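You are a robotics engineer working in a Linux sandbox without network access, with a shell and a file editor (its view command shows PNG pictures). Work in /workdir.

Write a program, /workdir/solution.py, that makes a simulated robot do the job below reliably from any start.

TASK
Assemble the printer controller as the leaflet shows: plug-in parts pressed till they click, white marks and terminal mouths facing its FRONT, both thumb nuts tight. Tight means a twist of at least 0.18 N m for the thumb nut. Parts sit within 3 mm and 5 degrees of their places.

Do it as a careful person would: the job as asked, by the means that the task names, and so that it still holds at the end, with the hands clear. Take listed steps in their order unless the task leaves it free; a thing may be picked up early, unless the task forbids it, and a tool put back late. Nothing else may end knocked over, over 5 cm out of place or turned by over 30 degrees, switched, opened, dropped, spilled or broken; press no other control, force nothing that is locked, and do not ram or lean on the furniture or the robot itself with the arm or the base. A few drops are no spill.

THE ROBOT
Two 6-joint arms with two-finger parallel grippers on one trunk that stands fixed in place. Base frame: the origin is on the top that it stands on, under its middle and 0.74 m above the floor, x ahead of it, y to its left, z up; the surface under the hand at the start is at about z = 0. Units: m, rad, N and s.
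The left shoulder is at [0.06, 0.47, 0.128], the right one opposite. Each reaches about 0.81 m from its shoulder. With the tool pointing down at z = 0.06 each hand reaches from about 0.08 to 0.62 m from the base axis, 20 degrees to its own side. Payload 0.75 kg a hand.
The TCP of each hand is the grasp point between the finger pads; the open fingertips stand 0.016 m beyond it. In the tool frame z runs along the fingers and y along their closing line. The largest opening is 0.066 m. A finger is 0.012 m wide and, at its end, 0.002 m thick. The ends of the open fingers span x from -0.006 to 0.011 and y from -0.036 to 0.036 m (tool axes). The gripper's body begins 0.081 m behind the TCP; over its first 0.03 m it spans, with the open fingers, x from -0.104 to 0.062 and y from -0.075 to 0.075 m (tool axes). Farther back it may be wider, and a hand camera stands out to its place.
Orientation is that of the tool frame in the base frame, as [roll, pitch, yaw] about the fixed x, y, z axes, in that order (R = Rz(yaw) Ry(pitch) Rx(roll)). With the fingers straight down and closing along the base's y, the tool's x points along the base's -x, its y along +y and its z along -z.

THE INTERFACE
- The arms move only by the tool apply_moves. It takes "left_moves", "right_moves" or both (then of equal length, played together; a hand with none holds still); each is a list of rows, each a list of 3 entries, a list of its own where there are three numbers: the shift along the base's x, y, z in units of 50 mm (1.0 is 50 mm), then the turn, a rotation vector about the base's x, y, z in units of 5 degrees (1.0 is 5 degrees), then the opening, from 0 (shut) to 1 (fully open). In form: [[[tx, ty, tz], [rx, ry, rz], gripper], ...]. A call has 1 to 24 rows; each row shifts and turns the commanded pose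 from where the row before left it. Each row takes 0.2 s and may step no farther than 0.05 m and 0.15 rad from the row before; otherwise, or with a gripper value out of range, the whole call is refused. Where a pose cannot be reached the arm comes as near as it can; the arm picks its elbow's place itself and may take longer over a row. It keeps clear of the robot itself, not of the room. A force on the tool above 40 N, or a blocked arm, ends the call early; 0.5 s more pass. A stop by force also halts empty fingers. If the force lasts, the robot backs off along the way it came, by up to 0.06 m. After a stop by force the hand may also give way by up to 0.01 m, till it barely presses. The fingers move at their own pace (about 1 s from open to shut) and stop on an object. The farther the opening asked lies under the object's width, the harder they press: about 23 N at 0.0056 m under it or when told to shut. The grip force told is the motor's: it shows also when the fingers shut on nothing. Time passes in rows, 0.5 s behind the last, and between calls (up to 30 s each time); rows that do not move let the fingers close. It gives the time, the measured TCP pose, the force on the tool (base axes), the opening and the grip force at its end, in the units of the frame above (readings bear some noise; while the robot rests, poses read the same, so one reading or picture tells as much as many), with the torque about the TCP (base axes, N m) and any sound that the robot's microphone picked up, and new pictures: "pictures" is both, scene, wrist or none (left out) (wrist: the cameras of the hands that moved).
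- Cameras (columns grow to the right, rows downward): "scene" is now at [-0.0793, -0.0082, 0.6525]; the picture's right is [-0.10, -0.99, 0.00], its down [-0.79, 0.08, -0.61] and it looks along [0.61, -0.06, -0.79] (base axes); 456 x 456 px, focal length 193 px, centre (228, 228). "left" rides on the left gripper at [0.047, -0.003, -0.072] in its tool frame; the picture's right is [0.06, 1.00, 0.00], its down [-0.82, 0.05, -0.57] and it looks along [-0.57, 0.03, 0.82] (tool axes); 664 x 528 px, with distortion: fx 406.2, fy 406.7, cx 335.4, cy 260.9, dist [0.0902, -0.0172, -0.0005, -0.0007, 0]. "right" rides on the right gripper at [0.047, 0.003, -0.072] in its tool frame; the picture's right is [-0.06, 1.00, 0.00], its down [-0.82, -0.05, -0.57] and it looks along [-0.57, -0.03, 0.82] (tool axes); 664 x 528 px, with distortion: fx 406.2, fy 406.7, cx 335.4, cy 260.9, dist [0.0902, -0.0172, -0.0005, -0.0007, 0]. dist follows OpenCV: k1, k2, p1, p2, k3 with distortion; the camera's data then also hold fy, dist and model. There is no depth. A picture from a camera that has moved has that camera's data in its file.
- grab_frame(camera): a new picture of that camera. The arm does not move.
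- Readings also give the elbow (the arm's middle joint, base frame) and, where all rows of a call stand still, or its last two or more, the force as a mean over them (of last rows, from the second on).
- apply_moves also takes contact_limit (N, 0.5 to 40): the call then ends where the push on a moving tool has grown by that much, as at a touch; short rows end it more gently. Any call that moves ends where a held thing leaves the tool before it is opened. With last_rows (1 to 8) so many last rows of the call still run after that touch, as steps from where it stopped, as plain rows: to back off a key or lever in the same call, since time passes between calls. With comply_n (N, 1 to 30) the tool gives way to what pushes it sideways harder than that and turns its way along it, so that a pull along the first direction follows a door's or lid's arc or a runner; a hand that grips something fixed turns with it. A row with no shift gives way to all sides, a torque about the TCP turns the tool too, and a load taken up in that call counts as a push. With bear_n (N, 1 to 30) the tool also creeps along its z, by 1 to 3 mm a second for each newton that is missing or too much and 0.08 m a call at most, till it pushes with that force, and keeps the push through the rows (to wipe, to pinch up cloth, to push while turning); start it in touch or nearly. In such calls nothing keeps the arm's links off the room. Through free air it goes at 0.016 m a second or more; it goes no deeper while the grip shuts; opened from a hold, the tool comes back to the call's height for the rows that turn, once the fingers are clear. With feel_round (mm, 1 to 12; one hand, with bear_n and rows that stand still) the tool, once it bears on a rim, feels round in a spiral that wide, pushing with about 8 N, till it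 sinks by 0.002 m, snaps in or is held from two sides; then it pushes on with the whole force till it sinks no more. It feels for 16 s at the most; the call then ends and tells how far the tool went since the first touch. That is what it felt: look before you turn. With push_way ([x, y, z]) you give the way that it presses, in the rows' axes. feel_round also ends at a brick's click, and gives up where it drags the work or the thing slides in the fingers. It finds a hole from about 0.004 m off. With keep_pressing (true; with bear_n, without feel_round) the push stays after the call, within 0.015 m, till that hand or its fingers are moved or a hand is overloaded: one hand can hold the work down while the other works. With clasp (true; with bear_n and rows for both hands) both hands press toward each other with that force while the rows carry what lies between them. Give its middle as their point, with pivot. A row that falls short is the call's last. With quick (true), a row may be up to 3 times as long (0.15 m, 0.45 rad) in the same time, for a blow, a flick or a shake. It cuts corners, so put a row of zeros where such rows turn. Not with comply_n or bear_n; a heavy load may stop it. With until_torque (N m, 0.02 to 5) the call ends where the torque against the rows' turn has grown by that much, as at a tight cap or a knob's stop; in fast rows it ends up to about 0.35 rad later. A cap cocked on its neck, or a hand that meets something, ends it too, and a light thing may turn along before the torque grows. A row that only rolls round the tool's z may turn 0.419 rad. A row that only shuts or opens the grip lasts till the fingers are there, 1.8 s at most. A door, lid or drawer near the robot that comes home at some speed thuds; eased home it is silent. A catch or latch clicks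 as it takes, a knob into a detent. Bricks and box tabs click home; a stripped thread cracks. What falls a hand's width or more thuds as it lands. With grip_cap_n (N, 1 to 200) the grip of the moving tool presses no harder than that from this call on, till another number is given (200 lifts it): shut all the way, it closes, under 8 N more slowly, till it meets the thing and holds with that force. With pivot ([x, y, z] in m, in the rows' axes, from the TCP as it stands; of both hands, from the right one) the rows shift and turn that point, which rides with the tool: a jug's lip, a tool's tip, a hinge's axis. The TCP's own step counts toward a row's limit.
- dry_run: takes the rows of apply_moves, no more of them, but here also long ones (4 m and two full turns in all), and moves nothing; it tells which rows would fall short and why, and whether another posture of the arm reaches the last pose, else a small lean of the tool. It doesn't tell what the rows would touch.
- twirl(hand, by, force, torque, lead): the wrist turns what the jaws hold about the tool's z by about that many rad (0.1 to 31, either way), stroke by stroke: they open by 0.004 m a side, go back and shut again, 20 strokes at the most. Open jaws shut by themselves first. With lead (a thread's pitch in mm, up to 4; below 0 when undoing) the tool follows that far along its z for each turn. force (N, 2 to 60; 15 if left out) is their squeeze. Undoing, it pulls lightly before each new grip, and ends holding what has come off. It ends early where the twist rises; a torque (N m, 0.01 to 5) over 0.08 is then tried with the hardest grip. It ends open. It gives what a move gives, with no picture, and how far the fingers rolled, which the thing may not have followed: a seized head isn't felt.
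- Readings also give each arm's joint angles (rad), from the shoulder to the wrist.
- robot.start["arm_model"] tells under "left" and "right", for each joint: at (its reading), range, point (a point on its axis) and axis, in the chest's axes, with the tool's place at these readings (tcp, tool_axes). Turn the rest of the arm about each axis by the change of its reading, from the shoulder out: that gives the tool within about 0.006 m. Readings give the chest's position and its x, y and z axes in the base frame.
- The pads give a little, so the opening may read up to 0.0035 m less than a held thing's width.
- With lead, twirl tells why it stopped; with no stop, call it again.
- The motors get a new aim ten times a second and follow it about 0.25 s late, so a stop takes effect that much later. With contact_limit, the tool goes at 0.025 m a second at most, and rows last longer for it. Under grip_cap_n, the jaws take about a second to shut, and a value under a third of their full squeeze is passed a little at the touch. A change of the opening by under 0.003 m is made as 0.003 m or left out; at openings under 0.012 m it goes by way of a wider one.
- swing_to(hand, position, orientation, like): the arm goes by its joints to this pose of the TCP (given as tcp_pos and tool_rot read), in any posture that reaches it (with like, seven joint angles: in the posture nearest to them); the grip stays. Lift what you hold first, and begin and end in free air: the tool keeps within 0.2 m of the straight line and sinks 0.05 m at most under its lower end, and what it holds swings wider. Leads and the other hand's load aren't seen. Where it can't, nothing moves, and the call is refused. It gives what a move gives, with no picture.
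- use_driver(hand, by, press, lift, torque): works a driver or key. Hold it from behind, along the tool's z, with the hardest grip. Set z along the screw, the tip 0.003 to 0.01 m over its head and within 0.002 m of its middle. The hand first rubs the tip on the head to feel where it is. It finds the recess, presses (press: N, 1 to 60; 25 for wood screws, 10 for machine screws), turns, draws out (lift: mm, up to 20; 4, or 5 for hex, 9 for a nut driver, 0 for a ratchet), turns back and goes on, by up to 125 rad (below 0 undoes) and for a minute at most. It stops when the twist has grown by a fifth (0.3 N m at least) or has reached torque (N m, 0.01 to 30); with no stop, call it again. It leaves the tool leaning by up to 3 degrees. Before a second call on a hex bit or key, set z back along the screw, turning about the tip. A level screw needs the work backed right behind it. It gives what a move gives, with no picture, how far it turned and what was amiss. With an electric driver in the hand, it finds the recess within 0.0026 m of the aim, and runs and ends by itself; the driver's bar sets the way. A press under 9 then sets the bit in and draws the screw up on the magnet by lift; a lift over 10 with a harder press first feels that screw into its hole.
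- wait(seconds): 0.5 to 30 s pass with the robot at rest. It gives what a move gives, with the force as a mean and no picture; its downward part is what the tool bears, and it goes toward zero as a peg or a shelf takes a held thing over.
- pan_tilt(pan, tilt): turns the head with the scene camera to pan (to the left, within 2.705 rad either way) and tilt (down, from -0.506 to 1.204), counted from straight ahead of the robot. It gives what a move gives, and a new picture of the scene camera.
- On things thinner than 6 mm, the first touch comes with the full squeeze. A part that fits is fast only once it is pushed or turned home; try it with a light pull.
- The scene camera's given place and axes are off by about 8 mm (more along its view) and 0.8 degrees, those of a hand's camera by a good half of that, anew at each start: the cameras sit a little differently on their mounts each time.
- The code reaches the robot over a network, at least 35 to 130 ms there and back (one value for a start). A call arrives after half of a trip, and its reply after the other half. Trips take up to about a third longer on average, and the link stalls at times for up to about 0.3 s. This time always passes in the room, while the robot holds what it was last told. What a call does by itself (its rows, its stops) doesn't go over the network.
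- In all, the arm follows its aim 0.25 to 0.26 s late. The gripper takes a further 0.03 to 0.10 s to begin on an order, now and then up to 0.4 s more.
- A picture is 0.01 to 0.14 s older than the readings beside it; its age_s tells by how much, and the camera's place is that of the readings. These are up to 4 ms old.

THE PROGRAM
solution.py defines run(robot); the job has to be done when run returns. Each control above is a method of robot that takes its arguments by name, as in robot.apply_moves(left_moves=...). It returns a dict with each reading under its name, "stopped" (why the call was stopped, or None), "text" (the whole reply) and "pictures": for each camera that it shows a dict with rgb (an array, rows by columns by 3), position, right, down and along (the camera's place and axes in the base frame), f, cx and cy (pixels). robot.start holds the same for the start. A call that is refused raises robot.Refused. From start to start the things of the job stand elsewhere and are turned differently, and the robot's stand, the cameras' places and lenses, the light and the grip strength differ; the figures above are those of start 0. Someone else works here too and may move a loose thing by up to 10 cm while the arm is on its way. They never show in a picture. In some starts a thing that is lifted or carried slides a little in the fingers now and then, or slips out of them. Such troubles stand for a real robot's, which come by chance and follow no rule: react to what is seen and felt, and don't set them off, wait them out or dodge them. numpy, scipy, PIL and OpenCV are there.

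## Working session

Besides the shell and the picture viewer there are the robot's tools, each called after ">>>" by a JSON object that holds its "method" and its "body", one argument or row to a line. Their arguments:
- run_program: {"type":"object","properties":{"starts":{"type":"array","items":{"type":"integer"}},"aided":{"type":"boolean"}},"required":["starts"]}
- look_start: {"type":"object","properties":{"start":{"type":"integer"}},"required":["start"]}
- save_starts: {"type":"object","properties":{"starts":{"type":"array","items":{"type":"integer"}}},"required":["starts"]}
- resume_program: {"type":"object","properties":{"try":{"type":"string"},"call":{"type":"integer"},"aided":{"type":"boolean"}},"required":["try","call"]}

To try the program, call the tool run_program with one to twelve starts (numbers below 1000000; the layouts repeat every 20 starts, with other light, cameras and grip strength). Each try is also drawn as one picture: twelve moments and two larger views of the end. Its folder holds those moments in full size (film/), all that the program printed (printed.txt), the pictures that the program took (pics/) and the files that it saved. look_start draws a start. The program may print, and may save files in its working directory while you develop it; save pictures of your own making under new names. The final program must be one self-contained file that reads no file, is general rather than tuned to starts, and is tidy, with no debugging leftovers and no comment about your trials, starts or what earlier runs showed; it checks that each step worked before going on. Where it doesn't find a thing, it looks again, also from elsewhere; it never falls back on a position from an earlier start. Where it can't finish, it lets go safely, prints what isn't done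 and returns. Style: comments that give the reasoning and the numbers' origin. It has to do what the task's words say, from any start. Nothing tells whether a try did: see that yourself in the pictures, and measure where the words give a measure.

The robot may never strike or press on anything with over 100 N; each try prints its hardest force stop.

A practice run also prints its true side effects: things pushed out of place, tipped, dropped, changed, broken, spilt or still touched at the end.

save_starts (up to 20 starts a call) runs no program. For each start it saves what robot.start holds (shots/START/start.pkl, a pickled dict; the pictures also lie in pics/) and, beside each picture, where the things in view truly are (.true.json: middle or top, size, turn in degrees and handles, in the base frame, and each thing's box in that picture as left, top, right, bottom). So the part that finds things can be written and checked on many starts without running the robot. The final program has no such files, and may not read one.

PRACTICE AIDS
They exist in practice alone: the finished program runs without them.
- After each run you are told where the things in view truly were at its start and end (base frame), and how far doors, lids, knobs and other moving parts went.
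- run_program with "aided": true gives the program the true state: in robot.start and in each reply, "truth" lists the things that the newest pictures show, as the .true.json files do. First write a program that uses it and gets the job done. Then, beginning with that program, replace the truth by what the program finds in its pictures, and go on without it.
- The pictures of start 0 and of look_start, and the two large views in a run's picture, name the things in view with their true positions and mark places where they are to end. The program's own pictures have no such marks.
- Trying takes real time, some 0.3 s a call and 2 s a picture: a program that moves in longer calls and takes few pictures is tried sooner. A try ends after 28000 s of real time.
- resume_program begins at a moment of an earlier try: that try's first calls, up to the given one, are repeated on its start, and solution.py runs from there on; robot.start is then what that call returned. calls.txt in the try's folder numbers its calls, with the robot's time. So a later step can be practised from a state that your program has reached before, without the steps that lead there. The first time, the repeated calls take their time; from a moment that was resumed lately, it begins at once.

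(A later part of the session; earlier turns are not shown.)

```bash
cd /workdir; sed -n 1,560p solution.py
```

```text
"""Assemble the printer controller in the leaflet's order.

The head camera finds the chassis, the main board and the fan bridge. The hands' cameras then look
at these from many postures, which tells how far each soft arm truly lies from its readings, and
find the small parts by fitting the edges of their models to the pictures.

Each part is taken, laid down and taken anew if it does not lie the right way up, watched in the
fingers, and felt into its seat. Plugs are pressed till they click, the thumb nuts are turned till
they bear the twist. A look at the seat confirms each step before the next one begins; after a
mishap everything near by is looked at again and the step is repeated.

Units are m, rad, N and s; the models' sizes are in mm.
"""
import copy
import functools

import cv2
import numpy as np
from scipy.optimize import least_squares
from scipy.spatial import ConvexHull, cKDTree
from scipy.spatial.transform import Rotation

MM = 1e-3
DEG = np.pi / 180
X, Y, Z = np.eye(3)


# ------------------------------------------------------------------ poses
# A pose is a 4 x 4 matrix; most helpers also take stacks of them.

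def rot(vector):
    vector = np.array(vector, float)
    return Rotation.from_rotvec(vector.reshape(-1, 3)).as_matrix().reshape(vector.shape + (3,))


def rotvec(R):
    return Rotation.from_matrix(np.array(R).reshape(-1, 3, 3)).as_rotvec().reshape(R.shape[:-1])


def about(axis, angle):
    return rot(np.multiply.outer(angle, axis))


def pose(R=np.eye(3), p=(0, 0, 0)):
    T = np.zeros(np.broadcast_shapes(np.shape(R)[:-2], np.shape(p)[:-1]) + (4, 4))
    T[..., :3, :3], T[..., :3, 3], T[..., 3, 3] = R, p, 1
    return T


def inv(T):
    Rt = np.swapaxes(T[..., :3, :3], -1, -2)
    return pose(Rt, -(Rt @ T[..., :3, 3:])[..., 0])


def app(T, points):
    return np.asarray(points) @ np.swapaxes(T[..., :3, :3], -1, -2) + (
        T[:3, 3] if T.ndim == 2 else T[..., None, :3, 3])


def shifted(T, by):
    return pose(p=by) @ T


def flat(x, y, z, yaw):
    return pose(about(Z, yaw), (x, y, z))


def yaw_of(T):
    return np.arctan2(T[1, 0], T[0, 0])


def norm(v):
    return np.linalg.norm(v, axis=-1)


def unit(v):
    return v / np.maximum(norm(v), 1e-12)[..., None]


def angle(a, b):
    return np.arccos(np.clip(np.sum(unit(a) * unit(b), -1), -1, 1))


def turn_onto(a, b):
    """The smallest rotation that takes direction a to direction b."""
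    return rot(unit(np.cross(a, b + 1e-9 * (X + Y))) * angle(a, b)[..., None])


def blend(A, B, shares):
    """Poses on the straight way from A to B."""
    shares = np.asarray(shares, float)[:, None]
    turn = rotvec(B[:3, :3] @ A[:3, :3].T)
    return pose(rot(shares * turn) @ A[:3, :3], A[:3, 3] + shares * (B[:3, 3] - A[:3, 3]))


# ------------------------------------------------------------- kinematics
# Both arms are the same chain, Rz Ry Ry Rz Ry Rz; lengths and ranges are
# those of robot.start["arm_model"].
SHOULDER = {"left": np.array([.06, .47, .128]), "right": np.array([.06, -.47, .128])}
UPPER_ARM, FOREARM, HAND = np.array([.05955, 0, .3]), .3, .1998
# The ranges are narrowed by 0.08 rad, and keep away from the straight elbow and the straight wrist.
Q_LOW = np.array([-2.97, -1.73, .7, -1.9, .3, -2.97])
Q_HIGH = np.array([2.97, 1.14, 3.02, 1.9, 2.12, 2.97])
DOWN = about(Y, np.pi)


def chain(side, q):
    """Tool pose, joint axes and a point on each axis."""
    R, axes = np.eye(3), []
    frames = []
    for j, axis in enumerate((Z, Y, Y, Z, Y, Z)):
        R = R @ about(axis, q[..., j])
        frames.append(R)
        axes.append(R @ axis)
    elbow = SHOULDER[side] + frames[1] @ UPPER_ARM
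    wrist = elbow + FOREARM * axes[3]
    points = np.broadcast_arrays(SHOULDER[side], SHOULDER[side], elbow, wrist, wrist, wrist)
    return pose(R, wrist + HAND * axes[5]), np.stack(axes, -2), np.stack(points, -2)


def fk(side, q):
    return chain(side, q)[0]


def jacobian(side, q, point=(0, 0, 0)):
    T, axes, points = chain(side, q)
    return np.vstack([np.cross(axes, app(T, point) - points).T, axes.T])


def ik(side, T):
    """Joint angles with the elbow up and the wrist bent down; beyond reach the arm is straight."""
    w = T[..., :3, 3] - HAND * T[..., :3, 2] - SHOULDER[side]
    upper, crank = norm(UPPER_ARM), np.arctan2(UPPER_ARM[0], UPPER_ARM[2])
    cos = (norm(w) ** 2 - upper ** 2 - FOREARM ** 2) / (2 * upper * FOREARM)
    bend = np.arccos(np.clip(cos, -1, 1))
    q1 = np.arctan2(w[..., 1], w[..., 0])
    lift = np.arctan2(norm(w[..., :2]), w[..., 2]) - np.arctan2(
        FOREARM * np.sin(bend), upper + FOREARM * np.cos(bend))
    W = about(Y, -lift - bend) @ about(Z, -q1) @ T[..., :3, :3]
    return np.stack([q1, lift - crank, bend + crank, np.arctan2(W[..., 1, 2], W[..., 0, 2]),
                     np.arccos(np.clip(W[..., 2, 2], -1, 1)),
                     np.arctan2(W[..., 2, 1], -W[..., 2, 0])], -1)


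# ----------------------------------------------------------------- solids
# Every thing is a union of convex pieces, each of one material. Pieces are
# given in mm as a lower and an upper outline, both anticlockwise.
ANY, BLUE, PURPLE, GREEN, RED, BRASS, DARK, WHITE, GREY, HIDDEN = range(10)


def loft(lower, upper, material, smooth=False):
    return np.array(lower, float), np.array(upper, float), material, smooth


def outline(x0, x1, y0, y1, z):
    return [(x0, y0, z), (x1, y0, z), (x1, y1, z), (x0, y1, z)]


def oblong(x, y, wide, deep, z):
    return outline(x - wide / 2, x + wide / 2, y - deep / 2, y + deep / 2, z)


def block(x, y, wide, deep, z0, z1, material):
    return loft(oblong(x, y, wide, deep, z0), oblong(x, y, wide, deep, z1), material)


def rod(x, y, width, z0, z1, material, top=None, sides=16):
    a = np.arange(sides) * 2 * np.pi / sides
    rings = [np.c_[x + r * np.cos(a), y + r * np.sin(a), np.full(sides, z)]
             for r, z in ((width * .505, z0), ((top or width) * .505, z1))]
    return loft(*rings, material, smooth=sides > 8)


def walls(x, y, wide, deep, thick, z0, z1, material):
    return ([block(x + s * (wide - thick) / 2, y, thick, deep, z0, z1, material) for s in (-1, 1)]
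            + [block(x, y + s * (deep - thick) / 2, wide, thick, z0, z1, material) for s in (-1, 1)])


def moved(pieces, T):
    return [(app(T, lo * MM) / MM, app(T, hi * MM) / MM, material, smooth) for lo, hi, material, smooth in pieces]


class Solid:
    """Pieces made ready for ray casting and for comparing their edges with a picture.

    The scenery hides them and lies behind them, but its own edges are not looked for.
    rough (m) is how far the true edges stray from the pieces'.
    """

    def __init__(self, pieces, step=1.0, scenery=(), rough=0.):
        self.pieces, self.rough, own_faces = pieces, rough, sum(len(piece[0]) + 2 for piece in pieces)
        pieces = [*pieces, *scenery]
        normals, anchors, materials, ends, sides, soft, rows = [], [], [], [], [], [], []
        for lo, hi, material, smooth in pieces:
            n, first = len(lo), len(materials)
            k, lo_next, hi_next = first + np.arange(n), np.roll(lo, -1, 0), np.roll(hi, -1, 0)
            up = np.cross(lo[1] - lo[0], lo[2] - lo[1])
            normals += [np.cross(lo_next - lo, hi - lo), [-up, up]]
            anchors += [lo, [lo[0], hi[0]]]
            materials += [material] * (n + 2)
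            rows.append(first + np.minimum(np.arange(18), n + 1))
            ends += [np.stack(pair, 1) for pair in ((lo, lo_next), (hi, hi_next), (lo, hi))]
            sides += [np.c_[k, np.full(n, first + n)], np.c_[k, np.full(n, first + n + 1)],
                      np.c_[k, np.roll(k, 1)]]
            soft += [False] * 2 * n + [smooth] * n
        self.normals = unit(np.vstack(normals))
        self.offsets = np.sum(self.normals * np.vstack(anchors), 1) * MM
        self.materials = np.array(materials + [ANY])      # face -1 is the background
        self.faces_of = np.array(rows)
        self.corners = np.vstack([np.vstack(p[:2]) for p in pieces]) * MM
        self.starts = np.cumsum([0] + [2 * len(p[0]) for p in pieces[:-1]])
        self.middle = (self.corners.min(0) + self.corners.max(0)) / 2
        self.radius = norm(self.corners - self.middle).max()
        ends, sides = np.vstack(ends) * MM, np.vstack(sides)
        along = ends[:, 1] - ends[:, 0]
        sought = (sides[:, 0] < own_faces) & (self.materials[sides[:, 0]] != HIDDEN)
        counts = np.round(norm(along) / (step * MM)).astype(int) * sought
        self.edge = np.repeat(np.arange(len(ends)), counts)
        self.share = np.concatenate([(np.arange(c) + .5) / max(c, 1) for c in counts])
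        self.ends = ends
        self.points = ends[self.edge, 0] + along[self.edge] * self.share[:, None]
        self.tangents = unit(along)[self.edge]
        self.sides, self.soft = sides[self.edge], np.array(soft)[self.edge]

    def gaps(self, M):
        """Below zero for the faces that look toward the camera; M is solid to camera."""
        gap = self.offsets + self.normals @ M[:3, :3].T @ M[:3, 3]
        return np.where(abs(gap) < 1e-7, 1e-7, gap)

    def cast(self, M, rays):
        """Depth and face where each ray (x, y, 1) first meets the solid.

        Along a ray the inverse depth of a plane is linear in x and y; a convex
        piece is entered at its farthest front plane, if no back plane is nearer.
        """
        gap = self.gaps(M)
        planes = (self.normals @ M[:3, :3].T / gap[:, None]).astype(np.float32)
        corners = app(M, self.corners)
        spread = (corners[:, :2] / np.maximum(corners[:, 2:], 1e-4)).astype(np.float32)
        lo, hi = np.minimum.reduceat(spread, self.starts), np.maximum.reduceat(spread, self.starts)
        x, y = rays[:, 0].astype(np.float32), rays[:, 1].astype(np.float32)
        piece, ray = np.nonzero((x >= lo[:, :1]) & (x <= hi[:, :1]) & (y >= lo[:, 1:]) & (y <= hi[:, 1:]))
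        faces = self.faces_of[piece]
        near = planes[faces, 0] * x[ray, None] + planes[faces, 1] * y[ray, None] + planes[faces, 2]
        front = gap[faces] < 0
        entries = np.where(front, near, np.float32(np.inf))
        which, entry = entries.argmin(1), entries.min(1)
        hit = np.flatnonzero((entry > np.where(front, np.float32(0), near).max(1)) & np.isfinite(entry))
        hit = hit[np.argsort(entry[hit])]
        nearness, face = np.full(len(x), 1e-3), np.full(len(x), -1)
        nearness[ray[hit]], face[ray[hit]] = entry[hit], faces[hit, which[hit]]
        return 1 / nearness, face

    def edges(self, view, M):
        """The edge points that show: index, normal in the picture, material on either side."""
        front = (self.gaps(M) < 0)[self.sides]
        i = np.flatnonzero(np.where(self.soft, front[:, 0] != front[:, 1], front.any(1)))
        P = app(M, self.points[i])
        keep = view.shows(P)
        i, P = i[keep], P[keep]
        px = view.project(P)
        normal = unit(view.project(P + 1e-4 * self.tangents[i] @ M[:3, :3].T) - px)[:, ::-1] * [1, -1]
        depth, face = self.cast(M, view.rays(np.vstack([px, px - normal, px + normal])))
        depth, face = depth.reshape(3, -1), face.reshape(3, -1)[1:]
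        material = self.materials[face]
        flush = (np.sum(self.normals[face[0]] * self.normals[face[1]], 1) > .9) & (
            abs(depth[1] - depth[2]) < .012 * depth[1])
        unseen = (material[0] == material[1]) & (flush | (face < 0).all(0)) | (material == HIDDEN).any(0)
        keep = (depth[0] > P[:, 2] - .3 * MM) & ~unseen
        return i[keep], normal[keep], material[:, keep]


# ----------------------------------------------------------------- models
# The sizes (mm) are those of the parts' outlines as the cameras see them; rounded
# edges make some up to 0.5 mm smaller than the parts. Frames: x to the right and
# y to the back as seen from the FRONT, z up.
HALF_TURN = pose(about(Z, np.pi))
KIT_TOP = 9 * MM
POCKETS = ([(155 + 46 * k, 30, 23, 25) for k in range(5)] + [(175, -35, 22, 28)]
           + [(x, -35, 9, 21) for x in (250, 305)] + [(165 + 50 * k, -100, 20, 14) for k in range(4)])
KIT = ([block(0, 0, 740, 300, -9, 0, GREY), block(-5, -137.5, 110, 15, 0, .05, WHITE)]
       + [wall for x, y, wide, deep in POCKETS for wall in walls(x, y, wide + .3, deep + .3, 2.3, 0, 9, DARK)]
       + [rod(x, 100, 5, 0, 9, HIDDEN, sides=6) for x in (160, 210, 265, 325)]
       # The rails on which the main board and the fan bridge lie.
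       + [block(x, y, 6.5, deep, 0, 10, HIDDEN) for x, y, deep in
          ((-186, -62.5, 101), (-316, -62.5, 101), (-196, 85, 41), (-306, 85, 41))])
LEAFLET = moved([block(0, 0, 426, 2, 0, 305, WHITE)], pose(about(X, -29 * DEG)))

STUDS = [(-84, 40), (84, 40)]
DRIVER_SOCKETS = [(x, 42) for x in (-54, -27, 0, 27, 54)]
TERMINAL_SOCKETS = [(x, -44) for x in (-54, -18, 18, 54)]
MODULE_SOCKET, RED_SOCKET, BLUE_SOCKET = (-66, -2), (46, -2), (74, -2)

CHASSIS = ([block(0, 0, 216, 148, 0, 6, DARK)] + walls(0, 0, 200, 132.3, 3.3, 6, 16.5, DARK)
           + [block(0, y, 186, 7.2, 6, 13, DARK) for y in (-54.6, 0, 54.6)]
           + [rod(*stud, 13.1, 6, 13, BRASS, sides=6) for stud in STUDS]
           + [rod(*stud, 5.6, 13, 65, GREY) for stud in STUDS])


def mark(x, y, wide, deep, z):
    return block(x, y, wide, deep, z, z + .05, WHITE)


def fins(y, count, pitch, thick, deep, z0, z1, z2, material):
    """A heat sink: its base reaches from z0 to z1, its fins up to z2."""
    return [block(0, y, (count - 1) * pitch + thick, deep, z0, z1, material)] + [
        block((k - (count - 1) / 2) * pitch, y, thick, deep, z1, z2, material) for k in range(count)]


# The main board's origin lies in its top face.
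BOARD = ([block(0, 0, 192, 124, -2, 0, GREEN), block(-35, -3, 14.4, 14.4, 0, .6, DARK)]
         + [wall for socket in DRIVER_SOCKETS for wall in walls(*socket, 22, 23.8, 2, 0, 7, DARK)]
         + [mark(x, 28.3, 14.4, 3.6, 0) for x, _ in DRIVER_SOCKETS]
         + walls(*MODULE_SOCKET, 20.8, 26.8, 2, 0, 7, DARK) + [mark(-66, -17, 14.4, 3.6, 0)]
         + walls(*RED_SOCKET, 8.2, 20, 1.8, 0, 7.5, RED) + walls(*BLUE_SOCKET, 8.2, 20, 1.8, 0, 7.5, BLUE)
         + [wall for socket in TERMINAL_SOCKETS for wall in walls(*socket, 19.2, 13.1, 1.8, 0, 7.5, GREEN)]
         + [rod(*stud, 7.3, 0, .05, GREY) for stud in STUDS] + [rod(x, -44, 7, 0, 9, DARK) for x in (-84, 84)]
         + fins(-3.1, 9, 4.3, 1.8, 17.8, 0, 4.6, 22, GREY))
HEAT_SINK_TOP = np.array([0, -3.1, 22]) * MM
BRIDGE = ([block(0, 0, 192, 44, 0, 4, RED), block(0, 0, 40, 40, 4, 16, DARK), rod(0, 0, 13.5, 4, 16.05, GREY)]
          + [rod(x, 0, 7.5, 0, 4.05, GREY) for x, _ in STUDS])
LANDMARKS = {"kit": Solid(KIT, 2.5), "chassis": Solid(CHASSIS, 2.5), "board": Solid(BOARD, 2), "bridge": Solid(BRIDGE, 1.5)}

# The small parts have their origin in the middle of their lower end.
DRIVER_SHAPE = ([block(0, 0, 17, 19, 0, 6, DARK), block(0, 0, 21.1, 24.9, 6, 7.7, PURPLE), mark(0, -10.3, 14.3, 4, 7.7)]
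                + fins(1.4, 5, 3.18, 1.45, 14.7, 7.7, 11, 20.3, BLUE))
MODULE_SHAPE = [block(0, 0, 16, 22, 0, 6, DARK), block(0, 0, 22, 28.9, 6, 7.7, BLUE), mark(0, -12.4, 14.2, 4, 7.7),
                block(0, 1.85, 17.5, 19.8, 7.7, 17.2, GREY)]
TERMINAL_SHAPE = ([block(0, 0, 17.55, 12.7, 6.75, 21.2, GREEN), block(0, 0, 13.75, 7.6, 0, 6.75, GREEN)]
                  + [block(x, -6.35, 5, .1, 10.8, 16.4, DARK) for x in (-4.2, 4.2)]
                  + [rod(x, 0, 5.05, 20, 21.75, GREY) for x in (-4.2, 4.2)])
PILLAR_SHAPE = [rod(0, 0, 14, 0, 34, WHITE), rod(0, 0, 6.6, -.05, 34.05, GREY)]
NUT_SHAPE = [rod(0, 0, 25.4, 5, 15, DARK), rod(0, 0, 14, 0, 5, BRASS), rod(0, 0, 9.1, 5, 15.05, BRASS),
             rod(0, 0, 6.2, -.1, 15.1, GREY)]


def fuse_shape(colour):
    return [block(0, 0, 5.4, 18.55, 6.35, 18.55, colour), block(0, 0, 2.3, 5.2, 2.35, 6.35, colour)] + [
        block(0, y, 1, 4.85, 0, 6.35, GREY) for y in (-5, 5)]


def finger_section(z, width):
    """A finger's cross-section at the tool's z: it widens from its tip toward the slide."""
    back = 16 - z
    return outline(-1.6 - .366 * back, 8.5 + .172 * back,
                   width / 2 + .1 * back, width / 2 + 1.5 + .52 * back, z)


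def fingers(width):
    """Both fingers in the tool frame at this opening (mm). Only their ends have clear edges."""
    a = np.arange(16) * np.pi / 8
    ring = np.c_[15.5 + 9.5 * np.cos(a), np.full(16, width / 2), -43 - 9.5 * np.sin(a)]
    one = [loft(finger_section(-24, width), finger_section(16, width), DARK),
           loft(finger_section(-62, width), finger_section(-24, width), HIDDEN),
           loft(ring + [0, 5, 0], ring + [0, 60, 0], HIDDEN, True),
           block(-2, width / 2 + 38, 50, 60, -64, -46, HIDDEN)]
    return one + [(lo[::-1] * [1, -1, 1], hi[::-1] * [1, -1, 1], m, s) for lo, hi, m, s in one]


# --------------------------------------------------------------- pictures

def ramp(value, lo, hi):
    return np.clip((value - lo) / (hi - lo), 0, 1)


def tint_of(colours):
    """Brightness, and the tint as red against green and blue against yellow."""
    r, g, b = np.moveaxis(colours, -1, 0)
    light = (r + g + b) / 3
    return light, np.stack([r - g, b - (r + g) / 2], -1) / (3 * light[..., None] + .12)


def likeness(colours):
    """How well each colour fits each material, from 0 to 1, along a new last axis.

    Colours are in units of the kit board's own colour, which takes out the
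    camera's cast and gain. Shading then changes only the brightness, and glare
    or blur only the saturation, so the coloured materials go by their hue.
    """
    light, shade = tint_of(colours)
    u, v = np.moveaxis(shade, -1, 0)
    strength, hue = np.hypot(u, v), np.arctan2(v, u) / DEG

    def tint(middle, half, least):
        off = abs((hue - middle + 180) % 360 - 180)
        return ramp(strength, .5 * least, 1.4 * least) * ramp(off, half + 7, half - 7)

    plain = ramp(strength, .2, .1)
    nothing = np.zeros_like(light)
    return np.stack([nothing, tint(108, 24, .14), tint(54, 28, .11), tint(205, 38, .1), tint(-33, 18, .26),
                     tint(-64, 14, .22), plain * ramp(light, .75, .35),
                     ramp(strength, .12, .06) * ramp(light, .9, 1.3), ramp(strength, .1, .04), nothing], -1)


class View:
    """An undistorted picture with the camera's pose and the pixels that nothing hides."""
    lens_maps = {}

    def __init__(self, picture, T, white=(160, 160, 160)):
        self.T, self.white = T, np.float32(white)
        self.f = np.array([picture["f"], picture.get("fy", picture["f"])])
        self.c = np.array([picture["cx"], picture["cy"]])
        rgb = np.ascontiguousarray(picture["rgb"][..., :3])
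        self.size = np.array(rgb.shape[1::-1])
        lens = (*self.f, *self.c, *picture.get("dist", (0, 0, 0, 0)))
        if lens not in self.lens_maps:
            K = np.array([[lens[0], 0, lens[2]], [0, lens[1], lens[3]], [0, 0, 1]])
            self.lens_maps[lens] = cv2.initUndistortRectifyMap(
                K, np.array(lens[4:], float), None, K, rgb.shape[1::-1], cv2.CV_32FC2)[0]
        source = self.lens_maps[lens]
        self.rgb = cv2.GaussianBlur(cv2.remap(rgb, source, None, cv2.INTER_CUBIC), (0, 0), .6)
        self.free = self.lit = ((source > 4) & (source < self.size - 5)).all(2).astype(np.uint8)

    def project(self, P):
        return P[..., :2] / np.maximum(P[..., 2:], 1e-4) * self.f + self.c

    def pixels(self, world_points):
        return self.project(app(inv(self.T), world_points))

    def rays(self, px):
        return np.concatenate([(px - self.c) / self.f, np.ones(px.shape[:-1] + (1,))], -1)

    def at(self, image, px):
        u, v = np.moveaxis(np.clip(px + .5, 0, self.size - 1).astype(int), -1, 0)
        return image[v, u]

    def is_free(self, px):
        return self.at(self.free, px) > 0

    def shows(self, P):
        return (P[..., 2] > .015) & self.is_free(self.project(P))

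    def colours(self, px):
        count = px[..., 0].size
        grid = np.resize(np.float32(px).reshape(-1, 2), (count // 1024 + 1, 1024, 2))
        found = cv2.remap(self.rgb, grid, None, cv2.INTER_LINEAR).reshape(-1, 3)[:count]
        return found.reshape(px.shape[:-1] + (3,)) / self.white

    def cover(self, pieces, M, margin=3):
        """Mask of the pixels that these pieces cover, with a margin in pixels."""
        mask = np.zeros_like(self.free)
        for lo, hi, _, _ in pieces:
            P = app(M, np.vstack([lo, hi]) * MM)
            ahead = P[:, 2] > .01
            if ahead.any():
                a, b = P[ahead][:, None], P[~ahead][None]
                cuts = a + (b - a) * ((a[..., 2:] - .01) / (a[..., 2:] - b[..., 2:]))
                px = self.project(np.vstack([P[ahead], cuts.reshape(-1, 3)]))
                cv2.fillConvexPoly(mask, cv2.convexHull(np.int32(np.round(px))), 1)
        return cv2.dilate(mask, cv2.getStructuringElement(cv2.MORPH_ELLIPSE, (2 * margin + 1,) * 2))

    def hide(self, pieces, M, margin=3):
        self.free = self.free & (1 - self.cover(pieces, M, margin))

    def creases(self):
        """Every edge in the picture, strong or faint, as a complex number of size up to 1.

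        Its angle is twice that of the edge's normal, so it does not matter which side is the brighter.
        """
        tones = np.sqrt(self.rgb / self.white + .02)
        slope = (cv2.Sobel(tones, -1, 1, 0) + 1j * cv2.Sobel(tones, -1, 0, 1)) / 8
        twice = np.sum(slope ** 2, -1)
        size = np.sqrt(abs(twice)) + 1e-6
        return twice / cv2.dilate(size, np.ones((5, 5))) ** 2 * ramp(size, .004, .016) * self.free


def seek_edges(view, px, normal, material, reach):
    """How far along its normal each expected edge lies in the picture, and how sure that is.

    Of the steps in colour within reach, the one is taken whose two sides look
    most like the materials that belong there. Otherwise the close edges of a
    socket's wall or of a fin would all settle on the same strong step.
    """
    steps = np.arange(-reach - 2, reach + 3)
    line = px[:, None] + steps[None, :, None] * normal[:, None]
    colours, rows = view.colours(line), np.arange(len(px))
    fits = likeness(colours)
    first, second = fits[rows, :, material[0]], fits[rows, :, material[1]]
    lead = first - second
    gate = .15 + (lead[:, :-4] + lead[:, 1:-3] - lead[:, 3:-1] - lead[:, 4:]) / 2
    crease = (material[0] == material[1]) & (material[0] != ANY) & (material[0] < DARK)
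    gate[crease] = .4 * np.minimum(first[crease, :-4], first[crease, 4:])
    slope = norm(colours[:, 2:] - colours[:, :-2]) / 2
    left, middle, right = slope[:, :-2], slope[:, 1:-1], slope[:, 2:]
    merit = (middle >= left) * (middle > right) * view.is_free(line[:, 2:-2]) * np.sqrt(middle) * gate
    best = (merit * np.exp(-(steps[2:-2] / reach) ** 2)).argmax(1)
    left, middle, right, merit = (a[rows, best] for a in (left, middle, right, merit))
    fine = np.clip(.5 * (left - right) / np.minimum(left - 2 * middle + right, -1e-6), -.5, .5)
    return best - reach + fine, ramp(middle, .015, .06) * ramp(merit, 0, .1)


def nudge(T, step, pivot):
    """T shifted by step[:3] and turned by step[3:] about the pivot."""
    R = rot(step[3:])
    return pose(R, pivot - R @ pivot + step[:3]) @ T


def gap_between(T, T0, pivot):
    """The step that nudges T0 into T."""
    D = T @ inv(T0)
    return np.concatenate([(D[..., :3, :3] @ pivot[..., None])[..., 0] + D[..., :3, 3] - pivot,
                           rotvec(D[..., :3, :3])], -1)


class Fit:
    """The pose at which a solid's edges lie on those of one or more pictures.

    leeway tells how far (m, rad) it may well be from the first guess, or from the
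    expected pose; it holds the pose in the ways that the pictures leave open. T is the result, agreed
    the share of edge points found within a pixel and count their number, and
    firmness the information on a nudge about pivot.
    """

    def __init__(self, solid, views, T, reaches=(6, 4, 3, 2), leeway=(.01, .3), pivot=None, expected=None):
        self.T, self.agreed, self.count = T, 0., 0
        self.pivot = app(T, solid.middle) if pivot is None else pivot
        self.firmness = np.zeros((6, 6))
        hold = np.repeat(leeway, 6 // len(leeway)) ** -2.
        for reach in reaches:
            found = [self.match(solid, view, reach) for view in views]
            found = [f for f in found if f is not None]
            if not found:
                return
            for scale in (.5, .33, .25):
                misses, J, sure = (np.concatenate(a) for a in zip(*(self.misses(*f[:-1]) for f in found)))
                # Neighbouring points share their errors: each counts like a miss of 2 pixels.
                weight = sure / (1 + (misses / max(.7, scale * reach)) ** 2) ** 2 / 4
                self.firmness = J.T @ (J * weight[:, None])
                pull = J.T @ (weight * misses) - hold * gap_between(self.T, T if expected is None else expected, self.pivot)
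                self.T = nudge(self.T, np.linalg.solve(self.firmness + np.diag(hold), pull), self.pivot)
            # A crease within one material may well be too faint to see; it counts only where it shows.
            due = (sure > .2) | np.concatenate([f[-1] for f in found])
            self.count = due.sum()
            close = abs(misses) < np.maximum(1, solid.rough * norm(J[:, :3]))
            self.agreed = np.sum(close & (sure > .2)) / max(self.count, 1)

    @property
    def merit(self):
        return self.count * (2 * self.agreed - 1)

    def match(self, solid, view, reach):
        M = inv(view.T) @ self.T
        i, normal, material = solid.edges(view, M)
        if len(i) < 8:
            return None
        px = view.project(app(M, solid.points[i]))
        off, sure = seek_edges(view, px, normal, material, reach)
        return view, solid.points[i], normal, px + off[:, None] * normal, sure, material[0] != material[1]

    def misses(self, view, points, normal, target, sure):
        world = app(self.T, points)
        P = app(inv(view.T), world)
        slope = normal * view.f / P[:, 2:]
        slope = np.c_[slope, -np.sum(slope * P[:, :2], 1) / P[:, 2]] @ view.T[:3, :3].T
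        return (np.sum((target - view.project(P)) * normal, 1),
                np.c_[slope, np.cross(world - self.pivot, slope)], sure)


def grid(*axes):
    return np.stack(np.meshgrid(*axes, indexing="ij"), -1).reshape(-1, len(axes))
```

```bash
cd /workdir; sed -n 561,1100p solution.py
```

```text
def best_changes(view, things, changes, count=1):
    """Of many changes to the camera frame, those under which the things' colours fall into place.

    things are pairs of a solid and its pose. The test is a coarse one, made a
    few pixels to either side of each edge, to bring Fit within its reach.
    """
    points, normals, materials = [], [], []
    for solid, T in things:
        M = inv(view.T) @ T
        i, normal, material = solid.edges(view, M)
        keep = material[0] != material[1]
        points.append(app(M, solid.points[i[keep]]))
        normals.append(normal[keep])
        materials.append(material.T[keep])
    points, normals, materials = np.vstack(points), np.vstack(normals), np.vstack(materials)
    if len(points) < 20:
        return []
    few = np.linspace(0, len(points) - 1, min(len(points), 250)).astype(int)
    points, normals, (a, b) = points[few], normals[few], materials[few].T
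    fits = likeness(cv2.GaussianBlur(view.rgb, (0, 0), 1.5)[::2, ::2] / view.white) * view.free[::2, ::2, None]
    scores = []
    for some in np.array_split(changes, len(changes) // 1000 + 1):
        px, score = view.project(app(some, points)), 0
        for side in (-1, 1):
            u, v = np.moveaxis(np.clip(px + 3 * side * normals, 0, view.size - 1).astype(int) // 2, -1, 0)
            score = score + side * (fits[v, u, b] - fits[v, u, a]).mean(1)
        scores.append(score)
    scores, best = np.concatenate(scores), []
    probe = view.project(app(changes, points[::50]))
    for _ in range(count):
        k = scores.argmax()
        best.append(changes[k])
        scores[norm(probe - probe[k]).max(1) < 15] = -9
    return best


# --------------------------------------------------------------- overview
CELL = 4 * MM       # about one pixel of the head camera
TABLE_X, TABLE_Y = np.arange(0, .8, CELL), np.arange(-.64, .64, CELL)


def given_pose(picture):
    u, _, v = np.linalg.svd(np.array([picture["right"], picture["down"], picture["along"]]).T)
    return pose(u @ v, picture["position"])


def bare_colour(colours):
    """The kit board's own colour among pixels on it: the things on it are darker."""
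    light = colours.min(1)
    low, high = np.percentile(light, [55, 90])
    return np.float32(np.median(colours[(light >= low) & (light <= high)], 0))


def laid_flat(view, z):
    return view.colours(view.pixels(grid(TABLE_X, TABLE_Y, [z]))).reshape(len(TABLE_X), -1, 3)


def oblong_in(match, wide, deep, z):
    """Merit and pose of the oblong that has the most of the match inside and the least round it."""
    half = int(np.hypot(wide, deep) / 2 * MM / CELL) + 5
    steps, tried = np.arange(-half, half + 1) * CELL / MM, []
    spots = grid(steps, steps).reshape(len(steps), -1, 2)
    for yaw in np.arange(-180, 0, 2) * DEG:
        out = (abs(spots @ about(Z, yaw)[:2, :2]) - [wide / 2, deep / 2]).max(-1)
        inside, rim = ramp(out, 2, -2), ramp(out, -2, 2) * (out < 16)
        merit = cv2.filter2D(np.float32(match), -1, inside / inside.sum() - rim / rim.sum(),
                             borderType=cv2.BORDER_CONSTANT)
        i, j = np.unravel_index(merit.argmax(), merit.shape)
        tried.append((merit[i, j], TABLE_X[i], TABLE_Y[j], yaw))
    merit, x, y, yaw = max(tried)
    return merit, flat(x, y, z, yaw)


def overview(picture):
    """Rough poses of the large things from the head camera, or None; half turns are left open."""
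    near, tried = (TABLE_X[:, None] < .56) & (abs(TABLE_Y) < .46), []
    for farther in (-.04, -.02, 0, .02, .04):       # the camera's place is least sure along its view
        view = View(picture, given_pose(picture) @ pose(p=farther * Z))
        colours = laid_flat(view, KIT_TOP)
        tint = colours / (colours.sum(2, keepdims=True) + .05)
        # About half of what lies within reach is wooden table, the warmer half.
        warmth = tint[..., 0] - tint[..., 2]
        table = np.median(tint[near & (warmth > np.percentile(warmth[near], 60))], 0)
        tried.append((*oblong_in(ramp(norm(tint - table), .03, .06), 740, 300, KIT_TOP), view, colours))
    merit, kit, view, colours = max(tried, key=lambda t: t[0])
    out = (abs(app(inv(kit), grid(TABLE_X, TABLE_Y, [0]))[:, :2]) - [.37, .15]).max(1).reshape(near.shape)
    view.white = view.white * bare_colour(colours[out < 0])
    view.T = kit @ inv(Fit(Solid(KIT[:1], 4), [view], kit, (4, 3, 2), (.01, .02)).T) @ view.T
    fits = likeness(laid_flat(view, .02)) * (out < .08)[..., None]
    found = {"kit": (merit, kit), "chassis": oblong_in(fits[..., DARK], 216, 148, KIT_TOP),
             "board": oblong_in(fits[..., GREEN], 192, 124, .021),
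             "bridge": oblong_in(fits[..., RED] + fits[..., BRASS], 192, 44, .019)}
    if min(merit for merit, _ in found.values()) < .25:
        return None
    return view, {name: T for name, (_, T) in found.items()}


def find_leaflet(view, kit):
    """The leaflet leans on the table somewhere behind the kit board."""
    solid = Solid(LEAFLET, 4)
    fits = [Fit(solid, [view], kit @ pose(p=(x, y, -KIT_TOP)), (8, 5, 3, 2), (.03, .03, 1e-5, 1e-5, 1e-5, .05))
            for x in np.arange(-.15, .16, .03) for y in (.18, .22)]
    return max(fits, key=lambda fit: fit.agreed)


# ------------------------------------------------------------ calibration

class Kinematics:
    """Where an arm's tool and camera truly are, given the joint angles that it reads.

    The errors are an offset in each joint, a shift and turn of the camera on
    its mount and a shift and turn of the shoulder. SPREAD holds their usual
    sizes; together they make the millimetres and 2 to 6 degrees of the data sheet.
    """
    SPREAD = np.r_[np.array([1.5, .7, .7, 4, 1.5, 1.5]) * DEG, [5 * MM] * 3, [.4 * DEG] * 3,
                   6 * MM, 6 * MM, 3 * MM, [.4 * DEG] * 3]

    def __init__(self, side, given_mount):
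        self.side, self.given_mount, self.white = side, given_mount, np.float32([160] * 3)
        self.set_errors(np.zeros(18))

    def set_errors(self, errors):
        self.errors = errors
        self.mount = self.given_mount @ pose(rot(errors[9:12]), errors[6:9])
        self.base = nudge(np.eye(4), errors[12:18], SHOULDER[self.side])

    def tool_at(self, q):
        return self.base @ fk(self.side, q + self.errors[:6])

    def camera_at(self, q):
        return self.tool_at(q) @ self.mount

    def joints_for(self, T):
        return ik(self.side, inv(self.base) @ T) - self.errors[:6]


class Shot(View):
    """A hand camera's picture, with the joint angles and the opening it was taken at."""

    def __init__(self, arm, picture, q, width):
        super().__init__(picture, None)
        self.arm, self.q, self.width = arm, q, width
        self.refresh()

    def refresh(self):
        """Take over what is now known of the arm."""
        self.T, self.white, self.free = self.arm.camera_at(self.q), self.arm.white, self.lit
        self.hide(fingers(self.width / MM), inv(self.arm.mount), 6)
        return self


class Sighting:
    """A fitted thing as the camera saw it, and how far that can be trusted in each way."""

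    def __init__(self, name, shot, fit):
        self.name, self.arm, self.q = name, shot.arm, shot.q
        self.M, self.pivot = inv(shot.T) @ fit.T, app(inv(shot.T), fit.pivot)
        R = np.kron(np.eye(2), shot.T[:3, :3])
        # However sharp the picture, the error model itself is good to 0.3 mm and 0.1 degrees only.
        doubt = np.linalg.inv(R.T @ fit.firmness @ R + np.eye(6)) + np.diag(np.repeat([.3 * MM, .1 * DEG], 3) ** 2)
        self.scale = np.linalg.cholesky(np.linalg.inv(doubt)).T


def adjust(arms, places, rough, sightings):
    """The arms' errors and the places of the things on the table that explain all sightings best."""
    names = list(places)
    # The head camera's rough places share a large error and have small ones of their own.
    spread = np.r_[np.tile(Kinematics.SPREAD, len(arms)), .03, .03, .03, np.tile([.004, .004, .03], len(names))]
    groups = [[s for s in sightings if s.arm is arm] for arm in arms]
    groups = [[np.array([getattr(s, key) for s in group]) for key in ("q", "M", "pivot", "scale", "name")]
              for group in groups]

    def misses(values):
        errors, moves = np.split(values * spread, [18 * len(arms)])
        shared, *own_moves = [flat(x, y, 0, yaw) for x, y, yaw in moves.reshape(-1, 3)]
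        for name, move in zip(names, own_moves):
            places[name] = shared @ rough[name] @ move
        out = [values]
        for arm, own, (q, M, pivot, scale, seen) in zip(arms, errors.reshape(-1, 18), groups):
            arm.set_errors(own)
            if len(q):
                tools = arm.tool_at(q)
                things = np.array([places.get(name, tool) for name, tool in zip(seen, tools)])
                D = inv(tools @ arm.mount) @ things @ inv(M)
                gap = np.c_[np.einsum("nij,nj->ni", D[:, :3, :3], pivot) + D[:, :3, 3] - pivot, rotvec(D[:, :3, :3])]
                miss = np.einsum("nij,nj->ni", scale, gap)
                size = np.sum(miss ** 2, 1, keepdims=True) / 30 + 1e-9      # a false match counts little
                out.append((miss * np.sqrt(np.log1p(size) / size)).ravel())
        return np.concatenate(out)

    guess = np.r_[np.concatenate([arm.errors for arm in arms]), np.zeros(3 + 3 * len(names))] / spread
    return misses(least_squares(misses, guess, method="lm", ftol=1e-4).x)[len(guess):].reshape(-1, 6)


def sight_fingers(shots):
    """The open fingers show where the camera sits on its mount.

    They stay put and are dark, so the brightest of several pictures outlines them best. Since
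    that also lights them up, what counts as dark is taken from their own colour.
    """
    view = copy.copy(shots[0])
    view.rgb, view.free = np.max([shot.rgb for shot in shots], 0), view.lit
    solid, steps = Solid(fingers(view.width / MM), .3), np.arange(-18, 19) * MM
    tool, fits = view.T @ inv(view.arm.mount), []
    own = np.percentile(view.rgb[view.cover(solid.pieces[::4], inv(view.arm.mount), 0) & view.lit > 0], 30, 0)
    for darkness in (.3, .38, .46):
        view.white = np.float32(own / darkness)
        fits += [Fit(solid, [view], view.T @ change @ inv(view.T) @ tool, (12, 8, 5, 3, 2), (.004, .006), app(tool, .01 * Z))
                 for change in best_changes(view, [(solid, tool)], pose(p=grid(steps, steps, steps[::2])), 3)]
    fit = max(fits, key=lambda fit: fit.merit)
    if fit.agreed < .68:        # one finger alone makes 0.55
        raise Trouble(f"the {view.arm.side} fingers cannot be made out")
    return Sighting("fingers", view, fit)


def sight_landmarks(shot, places, votes, rough):
    """Sightings of the large things in one picture.

    With a rough arm the picture is first swung until their colours fall into
    place. Each is tried both ways round; votes count which way fitted better.
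    """
    changes = [np.eye(4)]
    if rough:
        swing = np.arange(-10, 10.1, .8) * DEG
        things = [(LANDMARKS[name], T) for name, T in places.items()]
        changes += best_changes(shot, things, pose(rot(grid(swing, swing, swing[::2]))), 2)
    tried = []
    for change in changes:
        found = {}
        for name, T in places.items():
            ways = [T, T @ HALF_TURN] if abs(votes[name]) < 200 and name != "bridge" else [T]
            found[name] = [Fit(LANDMARKS[name], [shot], shot.T @ change @ inv(shot.T) @ way,
                               (12, 8, 5, 3, 2) if rough else (5, 3, 2), (.01, .04)) for way in ways]
        tried.append((sum(max(0, *(fit.merit for fit in fits)) for fits in found.values()), found))
    sightings = []
    for name, fits in max(tried, key=lambda t: t[0])[1].items():
        best = max(fits, key=lambda fit: fit.merit)
        if best.count > 50 and best.agreed > .55:
            votes[name] += fits[0].merit - fits[-1].merit
            if best is not fits[0]:
                best.T = best.T @ HALF_TURN
            sightings.append(Sighting(name, shot, best))
    return sightings


def brass_at_studs(shots, chassis):
    """How much brass shows round the studs' feet, were the chassis at this pose: little else tells its back from its front."""
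    round_foot = grid(*[np.arange(-14, 15, 2)] * 2, [13])
    points = app(chassis, np.vstack([round_foot + [*stud, 0] for stud in STUDS]) * MM)
    seen = [(shot, app(inv(shot.T), points)) for shot in shots]
    return likeness(np.vstack([shot.colours(shot.project(P[shot.shows(P)])) for shot, P in seen]))[:, BRASS].mean()


# -------------------------------------------------------------- obstacles

def skin(pieces, step):
    """Points (m) about step mm apart along the pieces' edges and over their faces."""
    points = []
    for lo, hi, _, _ in pieces:
        for share in np.linspace(0, 1, int(norm(hi - lo).max() / step) + 2):
            ring = lo + share * (hi - lo)
            rings = [ring]
            if share in (0, 1):
                middle = ring.mean(0)
                rings = [middle + s * (ring - middle)
                         for s in np.linspace(1, 0, int(np.ptp(ring, axis=0)[:2].min() / 2 / step) + 1, endpoint=False)]
            for ring in rings:
                for a, b in zip(ring, np.roll(ring, -1, 0)):
                    points.append(np.linspace(a, b, int(norm(b - a) / step) + 1, endpoint=False))
    return np.vstack(points) * MM


FINGER_SKIN = np.vstack([
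    skin([loft(finger_section(0, 0), finger_section(16, 0), DARK)], 3),
    skin([loft(finger_section(-30, 0), finger_section(-3, 0), DARK)], 6),
    skin([loft(outline(-30, 28, 5, 30, -62), outline(-19, 27, 4, 28, -33), DARK)], 9)])
# The slide, the camera, the block opposite it and the wrist.
PALM_SKIN = skin([block(-3.5, 0, 63, 150, -95, -62, DARK), block(45, 0, 34, 30, -92, -68, DARK),
                  block(-76, 0, 82, 52, -135, -88, DARK), rod(0, 0, 84, -235, -95, DARK, sides=8)], 18)


def hand_skin(width):
    finger = FINGER_SKIN + [0, width / 2, 0]
    return np.vstack([finger, finger * [1, -1, 1], PALM_SKIN])


# The head's pole, the arms' feet and first links with the room that the robot insists on round them, and their mounts.
ROBOT = [rod(0, 0, 140, 0, 700, DARK)] + [piece for y in (-470, 470) for piece in (
    rod(60, y, 203, 0, 190, DARK), block(-70, y, 200, 140, 0, 100, DARK))]


class Room:
    """A map of how high things stand, in cells of 1 mm, to keep the hands clear of them."""
    CORNER, SHAPE = np.array([-.2, -.7]), (1050, 1400)
    MARGINS = (1, 2, 4, 8, 16, 32)      # mm

    def __init__(self, things, base=None):
        self.heights = np.zeros(self.SHAPE, np.float32) if base is None else base.heights.copy()
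        self.grown = {}
        for pieces, T in things:
            for lo, hi, _, _ in pieces:
                lo, hi = app(T, lo * MM), app(T, hi * MM)
                # A long slanting piece is drawn in slices, lest all of it count as high as its top.
                slices = np.linspace(0, 1, int(norm((hi - lo).mean(0)[:2]) / .004) + 2)
                for a, b in zip(slices, slices[1:]):
                    self.draw(np.vstack([lo + a * (hi - lo), lo + b * (hi - lo)]))

    def draw(self, corners):
        cells = (corners[:, :2] - self.CORNER) / MM
        first = np.maximum(cells.min(0).astype(int), 0)
        last = np.maximum(cells.max(0).astype(int) + 2, 0)
        patch = self.heights[first[0]:last[0], first[1]:last[1]]
        if patch.size:
            mask = np.zeros(patch.shape, np.uint8)
            cv2.fillConvexPoly(mask, cv2.convexHull(np.int32(np.round(cells - first)[:, ::-1])), 1)
            np.maximum(patch, mask * np.float32(corners[:, 2].max()), out=patch)

    def height(self, points, margin=0):
        """The highest top within margin mm of each point."""
        if margin not in self.grown:
            shape = cv2.MORPH_ELLIPSE if margin < 10 else cv2.MORPH_RECT
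            self.grown[margin] = cv2.dilate(self.heights, cv2.getStructuringElement(shape, (2 * margin + 1,) * 2))
        cells = np.clip((points[..., :2] - self.CORNER) / MM + .5, 0, np.array(self.SHAPE) - 1).astype(int)
        return self.grown[margin][cells[..., 0], cells[..., 1]]

    def clear(self, points, margin, above=None):
        """Whether all points of each set keep margin mm beside things and above mm over them."""
        return (points[..., 2] - self.height(points, margin)).min(-1) >= (margin if above is None else above) * MM

    def in_sight(self, eyes, points):
        """Whether nothing stands between each eye and each point, the last 15 mm left out."""
        steps = np.array([.015, .022, .03, .04, .05, .065, .08, .1])[:, None]
        lines = (points[:, None] + unit(some[:, None] - points)[:, :, None] * steps
                 for some in np.array_split(eyes, len(eyes) * len(points) // 20000 + 1))
        return np.vstack([(line[..., 2] > self.height(line)).all(-1) for line in lines])


# ------------------------------------------------------------------- arms

class Trouble(Exception):
    """A step did not work; it may be tried again."""


class Hopeless(Exception):
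    """A step did not work in any of the ways tried."""


def read_pose(reply, side):
    return pose(Rotation.from_euler("xyz", reply[side + "_tool_rot"]).as_matrix(), reply[side + "_tcp_pos"])


def read_joints(reply, side):
    """The joint angles that fit both the angles read (to 0.5 mrad) and the pose read (0.07 mm, 0.8 mrad)."""
    mirror = [-1, 1, 1, -1, 1, -1] if side == "left" else 1
    q, T = np.delete(reply[side + "_joint angles"], 2) * mirror, read_pose(reply, side)
    trust = np.repeat([.5 / .07, .5 / .8], 3)
    J, now = jacobian(side, q) * trust[:, None], fk(side, q)
    return q + np.linalg.solve(J.T @ J + np.eye(6), J.T @ (gap_between(T, now, now[:3, 3]) * trust))


def within_limits(q, spare):
    return ((q > Q_LOW + spare) & (q < Q_HIGH - spare)).all(-1)


PARKED = {side: ik(side, pose(DOWN, (.3, SHOULDER[side][1], .25))) for side in SHOULDER}


class Arm(Kinematics):
    """One arm, moved joint by joint.

    Each joint is a spring with friction: it stays where it is until its command
    leads it by more than its band. So the commands run one band ahead of the
    wanted path, and slack tracks how far each command now leads its joint.
    """
    OPEN = .066
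    STIFFNESS = .6      # N for each mm that the command lies below the hand
    LOW = .05           # a travelling hand stays above any small part, seen or not

    def __init__(self, robot, side):
        super().__init__(side, inv(read_pose(robot.start, side)) @ given_pose(robot.start["pictures"][side]))
        self.robot, self.slack, self.aimed = robot, np.zeros(6), None
        self.opening, self.load, self.snaps = self.OPEN, np.zeros((0, 3)), 0
        self.barred = np.full((1, 5), 9.)      # postures that the robot would not go to
        self.note(robot.start)

    def note(self, reply):
        self.reply, self.q = reply, read_joints(reply, self.side)
        self.width = reply[self.side + "_grip_width"]
        self.snaps += any(line.startswith("heard") and ("snap" in line or "click" in line) for line in reply["text"].splitlines())
        return reply

    @property
    def tool(self):
        return self.tool_at(self.q)

    @property
    def twist(self):
        """The torque against a clockwise roll of the tool, as seen from behind it."""
        return -read_pose(self.reply, self.side)[:3, 2] @ self.reply[self.side + "_ft_torque"]

    def from_barred(self, q):
        return norm(q[..., None, :5] - self.barred).min(-1)

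    def usable(self, q, spare=0.):
        return within_limits(q, spare) & (self.from_barred(q) > .15)

    def skin(self):
        """Points on the hand and on what it holds, in the tool frame."""
        return np.vstack([hand_skin(max(self.width, self.opening)), self.load])

    def reach_out(self, q):
        return norm((fk(self.side, q)[..., :3, 3] - SHOULDER[self.side])[..., :2])

    def against_sag(self, q):
        """The command under which the arm, free of friction, hangs at these angles."""
        return q - np.multiply.outer(self.reach_out(q), [0, .04, 0, 0, 0, 0]) - [0, 0, .009, 0, 0, 0]

    def send(self, aims, rest=0, **options):
        """Command these joint angles, one a row; rest rows stand still after them. Returns why it stopped, if it did.

        Rows are steps from the robot's last command. Its orientation is known
        exactly, as the sum of all rows: a roll about any other axis would wobble.
        """
        orders = self.against_sag(np.vstack([self.q + self.slack, aims]))
        T = fk(self.side, orders[0])
        if self.aimed is not None:
            orders += ik(self.side, pose(self.aimed, T[:3, 3] + HAND * (self.aimed[:, 2] - T[:3, 2]))) - orders[0]
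        poses = [fk(self.side, orders[0])]
        for T in fk(self.side, orders[1:]):
            gap = gap_between(T, poses[-1], poses[-1][:3, 3])
            only_roll = norm(gap[:3]) < 1e-6 and angle(T[:3, 2], poses[-1][:3, 2]) < 1e-6
            parts = int(max(norm(gap[:3]) / .048, norm(gap[3:]) / (.4 if only_roll else .145))) + 1
            poses += list(blend(poses[-1], T, np.arange(1, parts + 1) / parts))
        poses += poses[-1:] * rest
        rows = [[((B[:3, 3] - A[:3, 3]) / .05).tolist(), (rotvec(B[:3, :3] @ A[:3, :3].T) / (5 * DEG)).tolist(),
                 float(self.opening / self.OPEN)] for A, B in zip(poses, poses[1:])]
        for call in np.array_split(np.arange(len(rows)), (len(rows) - 1) // 24 + 1):
            reply = self.note(self.robot.apply_moves(**{self.side + "_moves": [rows[k] for k in call]}, **options))
            if reply["stopped"] or "out of reach" in reply["text"]:
                # The robot now commands the pose that it has got to, and the hand barely presses.
                self.aimed, self.slack = fk(self.side, self.q)[:3, :3], np.zeros(6)
                return reply["stopped"] or "out of reach"
        self.aimed, self.slack = poses[-1][:3, :3], aims[-1] - self.q
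        return None

    @property
    def band(self):
        """As measured with slow ramps; the shoulder's grows with the load on it."""
        return np.array([1.8, 20 * self.reach_out(self.q), 4.5, 1.2, 1.5, 2.5]) * .9e-3

    def follow(self, path, rest=1):
        """Go along a path of joint angles through free air."""
        aims, lead, before, last = [], self.slack, self.q, self.q
        for q in path:
            # Full lead is given to a joint that is to move by more than its jitter.
            moving = ramp(abs(q - last), .0004, .0016)
            lead = lead + moving * (np.sign(q - last) * self.band - lead)
            last = np.where(moving > 0, q, last)
            aims.append(q + lead)
        stop = self.send(aims, rest)
        if stop == "out of reach":
            self.barred = np.vstack([self.barred, path[min(norm(path - self.q).argmin() + 1, len(path) - 1)][:5]])
        if stop:
            raise Trouble(f"the {self.side} arm was stopped: {stop}")
        # A joint that has just slid lies at the edge of its band, whatever was reckoned.
        slid = abs(self.q - before)
        self.slack += (lead - self.slack) * (.5 * ramp(slid, .001, .003) + .3 * ramp(slid, .01, .05))
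        self.hang_free()

    def hang_free(self):
        """Note that the hand touches nothing: then no command can lead its joint by more than the band."""
        self.slack = np.clip(self.slack, -self.band, self.band)

    def line_to(self, T, pace=.012):
        """Joint angles along the straight way to a tool pose, pace m to a row and slowing at the end."""
        gap = gap_between(T, self.tool, self.tool[:3, 3])
        rows = int(max(norm(gap[:3]) / pace, norm(gap[3:]) / (8 * pace)) * 1.3) + 1
        return self.joints_for(blend(self.tool, T, np.sin(np.arange(1, rows + 1) / rows * np.pi / 2)))

    def slide_to(self, T, pace=.012, rest=1):
        self.follow(self.line_to(T, pace), rest)

    def settle(self, T, point=.012 * Z, side=.8 * MM, up=1.2 * MM, tries=8):
        """Correct the joints until a point of the tool is where T has it, within so much sideways and up or down."""
        trust = .003 / np.array([.1 * MM, .1 * MM, .4 * MM, .005, .005, .005])
        owed = np.zeros(6)      # asked of the joints, but not done
        for _ in range(tries):
            gap = gap_between(T, self.tool, app(self.tool, point))
            if norm(gap[:2]) < side and abs(gap[2]) < up and norm(gap[3:]) < DEG:
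                return
            J = jacobian(self.side, self.q + self.errors[:6], point)
            # Friction accounts for 8 mm at most, upward for thrice that. Beyond it the hand leans on something.
            lead = J[:3] @ owed
            if norm(lead / [1, 1, 3 if lead[2] > 0 else 1]) > .008:
                return self.relax()
            J = J * trust[:, None]
            goal = self.q + .6 * np.linalg.solve(J.T @ J + np.eye(6), J.T @ (gap * trust))
            self.follow(goal[None])
            owed += goal - self.q

    def bear(self, force, rows=5, to=None, **options):
        """Press straight down with this force, if need be while moving to another tool pose; whether that was stopped."""
        step = 0 if to is None else self.joints_for(to) - self.q
        stop = self.send([self.q + self.slack + step] * rows, bear_n=force, push_way=[0, 0, -1], **options)
        if not stop:
            self.slack = self.lead_down(force)
        return stop

    def relax(self):
        """Cease to press, sideways too, lest the hand spring aside when it comes free.

        Bearing and feeling shift the robot's command unseen. A stop, here at the least touch, puts it back on the hand.
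        """
        if not self.reply.get("stopped"):
            down = self.joints_for(shifted(self.tool, -2 * MM * Z)) - self.q
            self.send(self.q + self.slack + np.arange(1, 5)[:, None] * down, contact_limit=.5)

    def lead_down(self, force):
        """By how much the commands lead the joints when the hand presses down with this force."""
        down = self.joints_for(shifted(self.tool, -MM * Z)) - self.q
        return np.clip(down / .0005, -1, 1) * self.band + down * force / self.STIFFNESS

    def push(self, force):
        """Press down lightly; unlike with bear, the command stays known."""
        self.send([self.q + self.lead_down(force)], 1)

    def roll(self, by, pace=.35, **options):
        """Turn the last joint alone, pace rad to a row; whether that was stopped."""
        turns = np.linspace(0, by, int(abs(by) / pace) + 2)[1:]
        return self.send(self.q + self.slack + turns[:, None] * np.eye(6)[5], 1, **options)

    def park(self, room):
        """Go out of the way; a swing on the spot then makes the robot's command known exactly."""
        self.travel(room, PARKED[self.side])
        T = fk(self.side, self.against_sag(PARKED[self.side]))
        self.note(self.robot.swing_to(hand=self.side, position=T[:3, 3].tolist(), like=list(self.reply[self.side + "_joint angles"]),
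                                      orientation=Rotation.from_matrix(T[:3, :3]).as_euler("xyz").tolist()))
        self.aimed, self.slack = T[:3, :3], PARKED[self.side] - self.q
```

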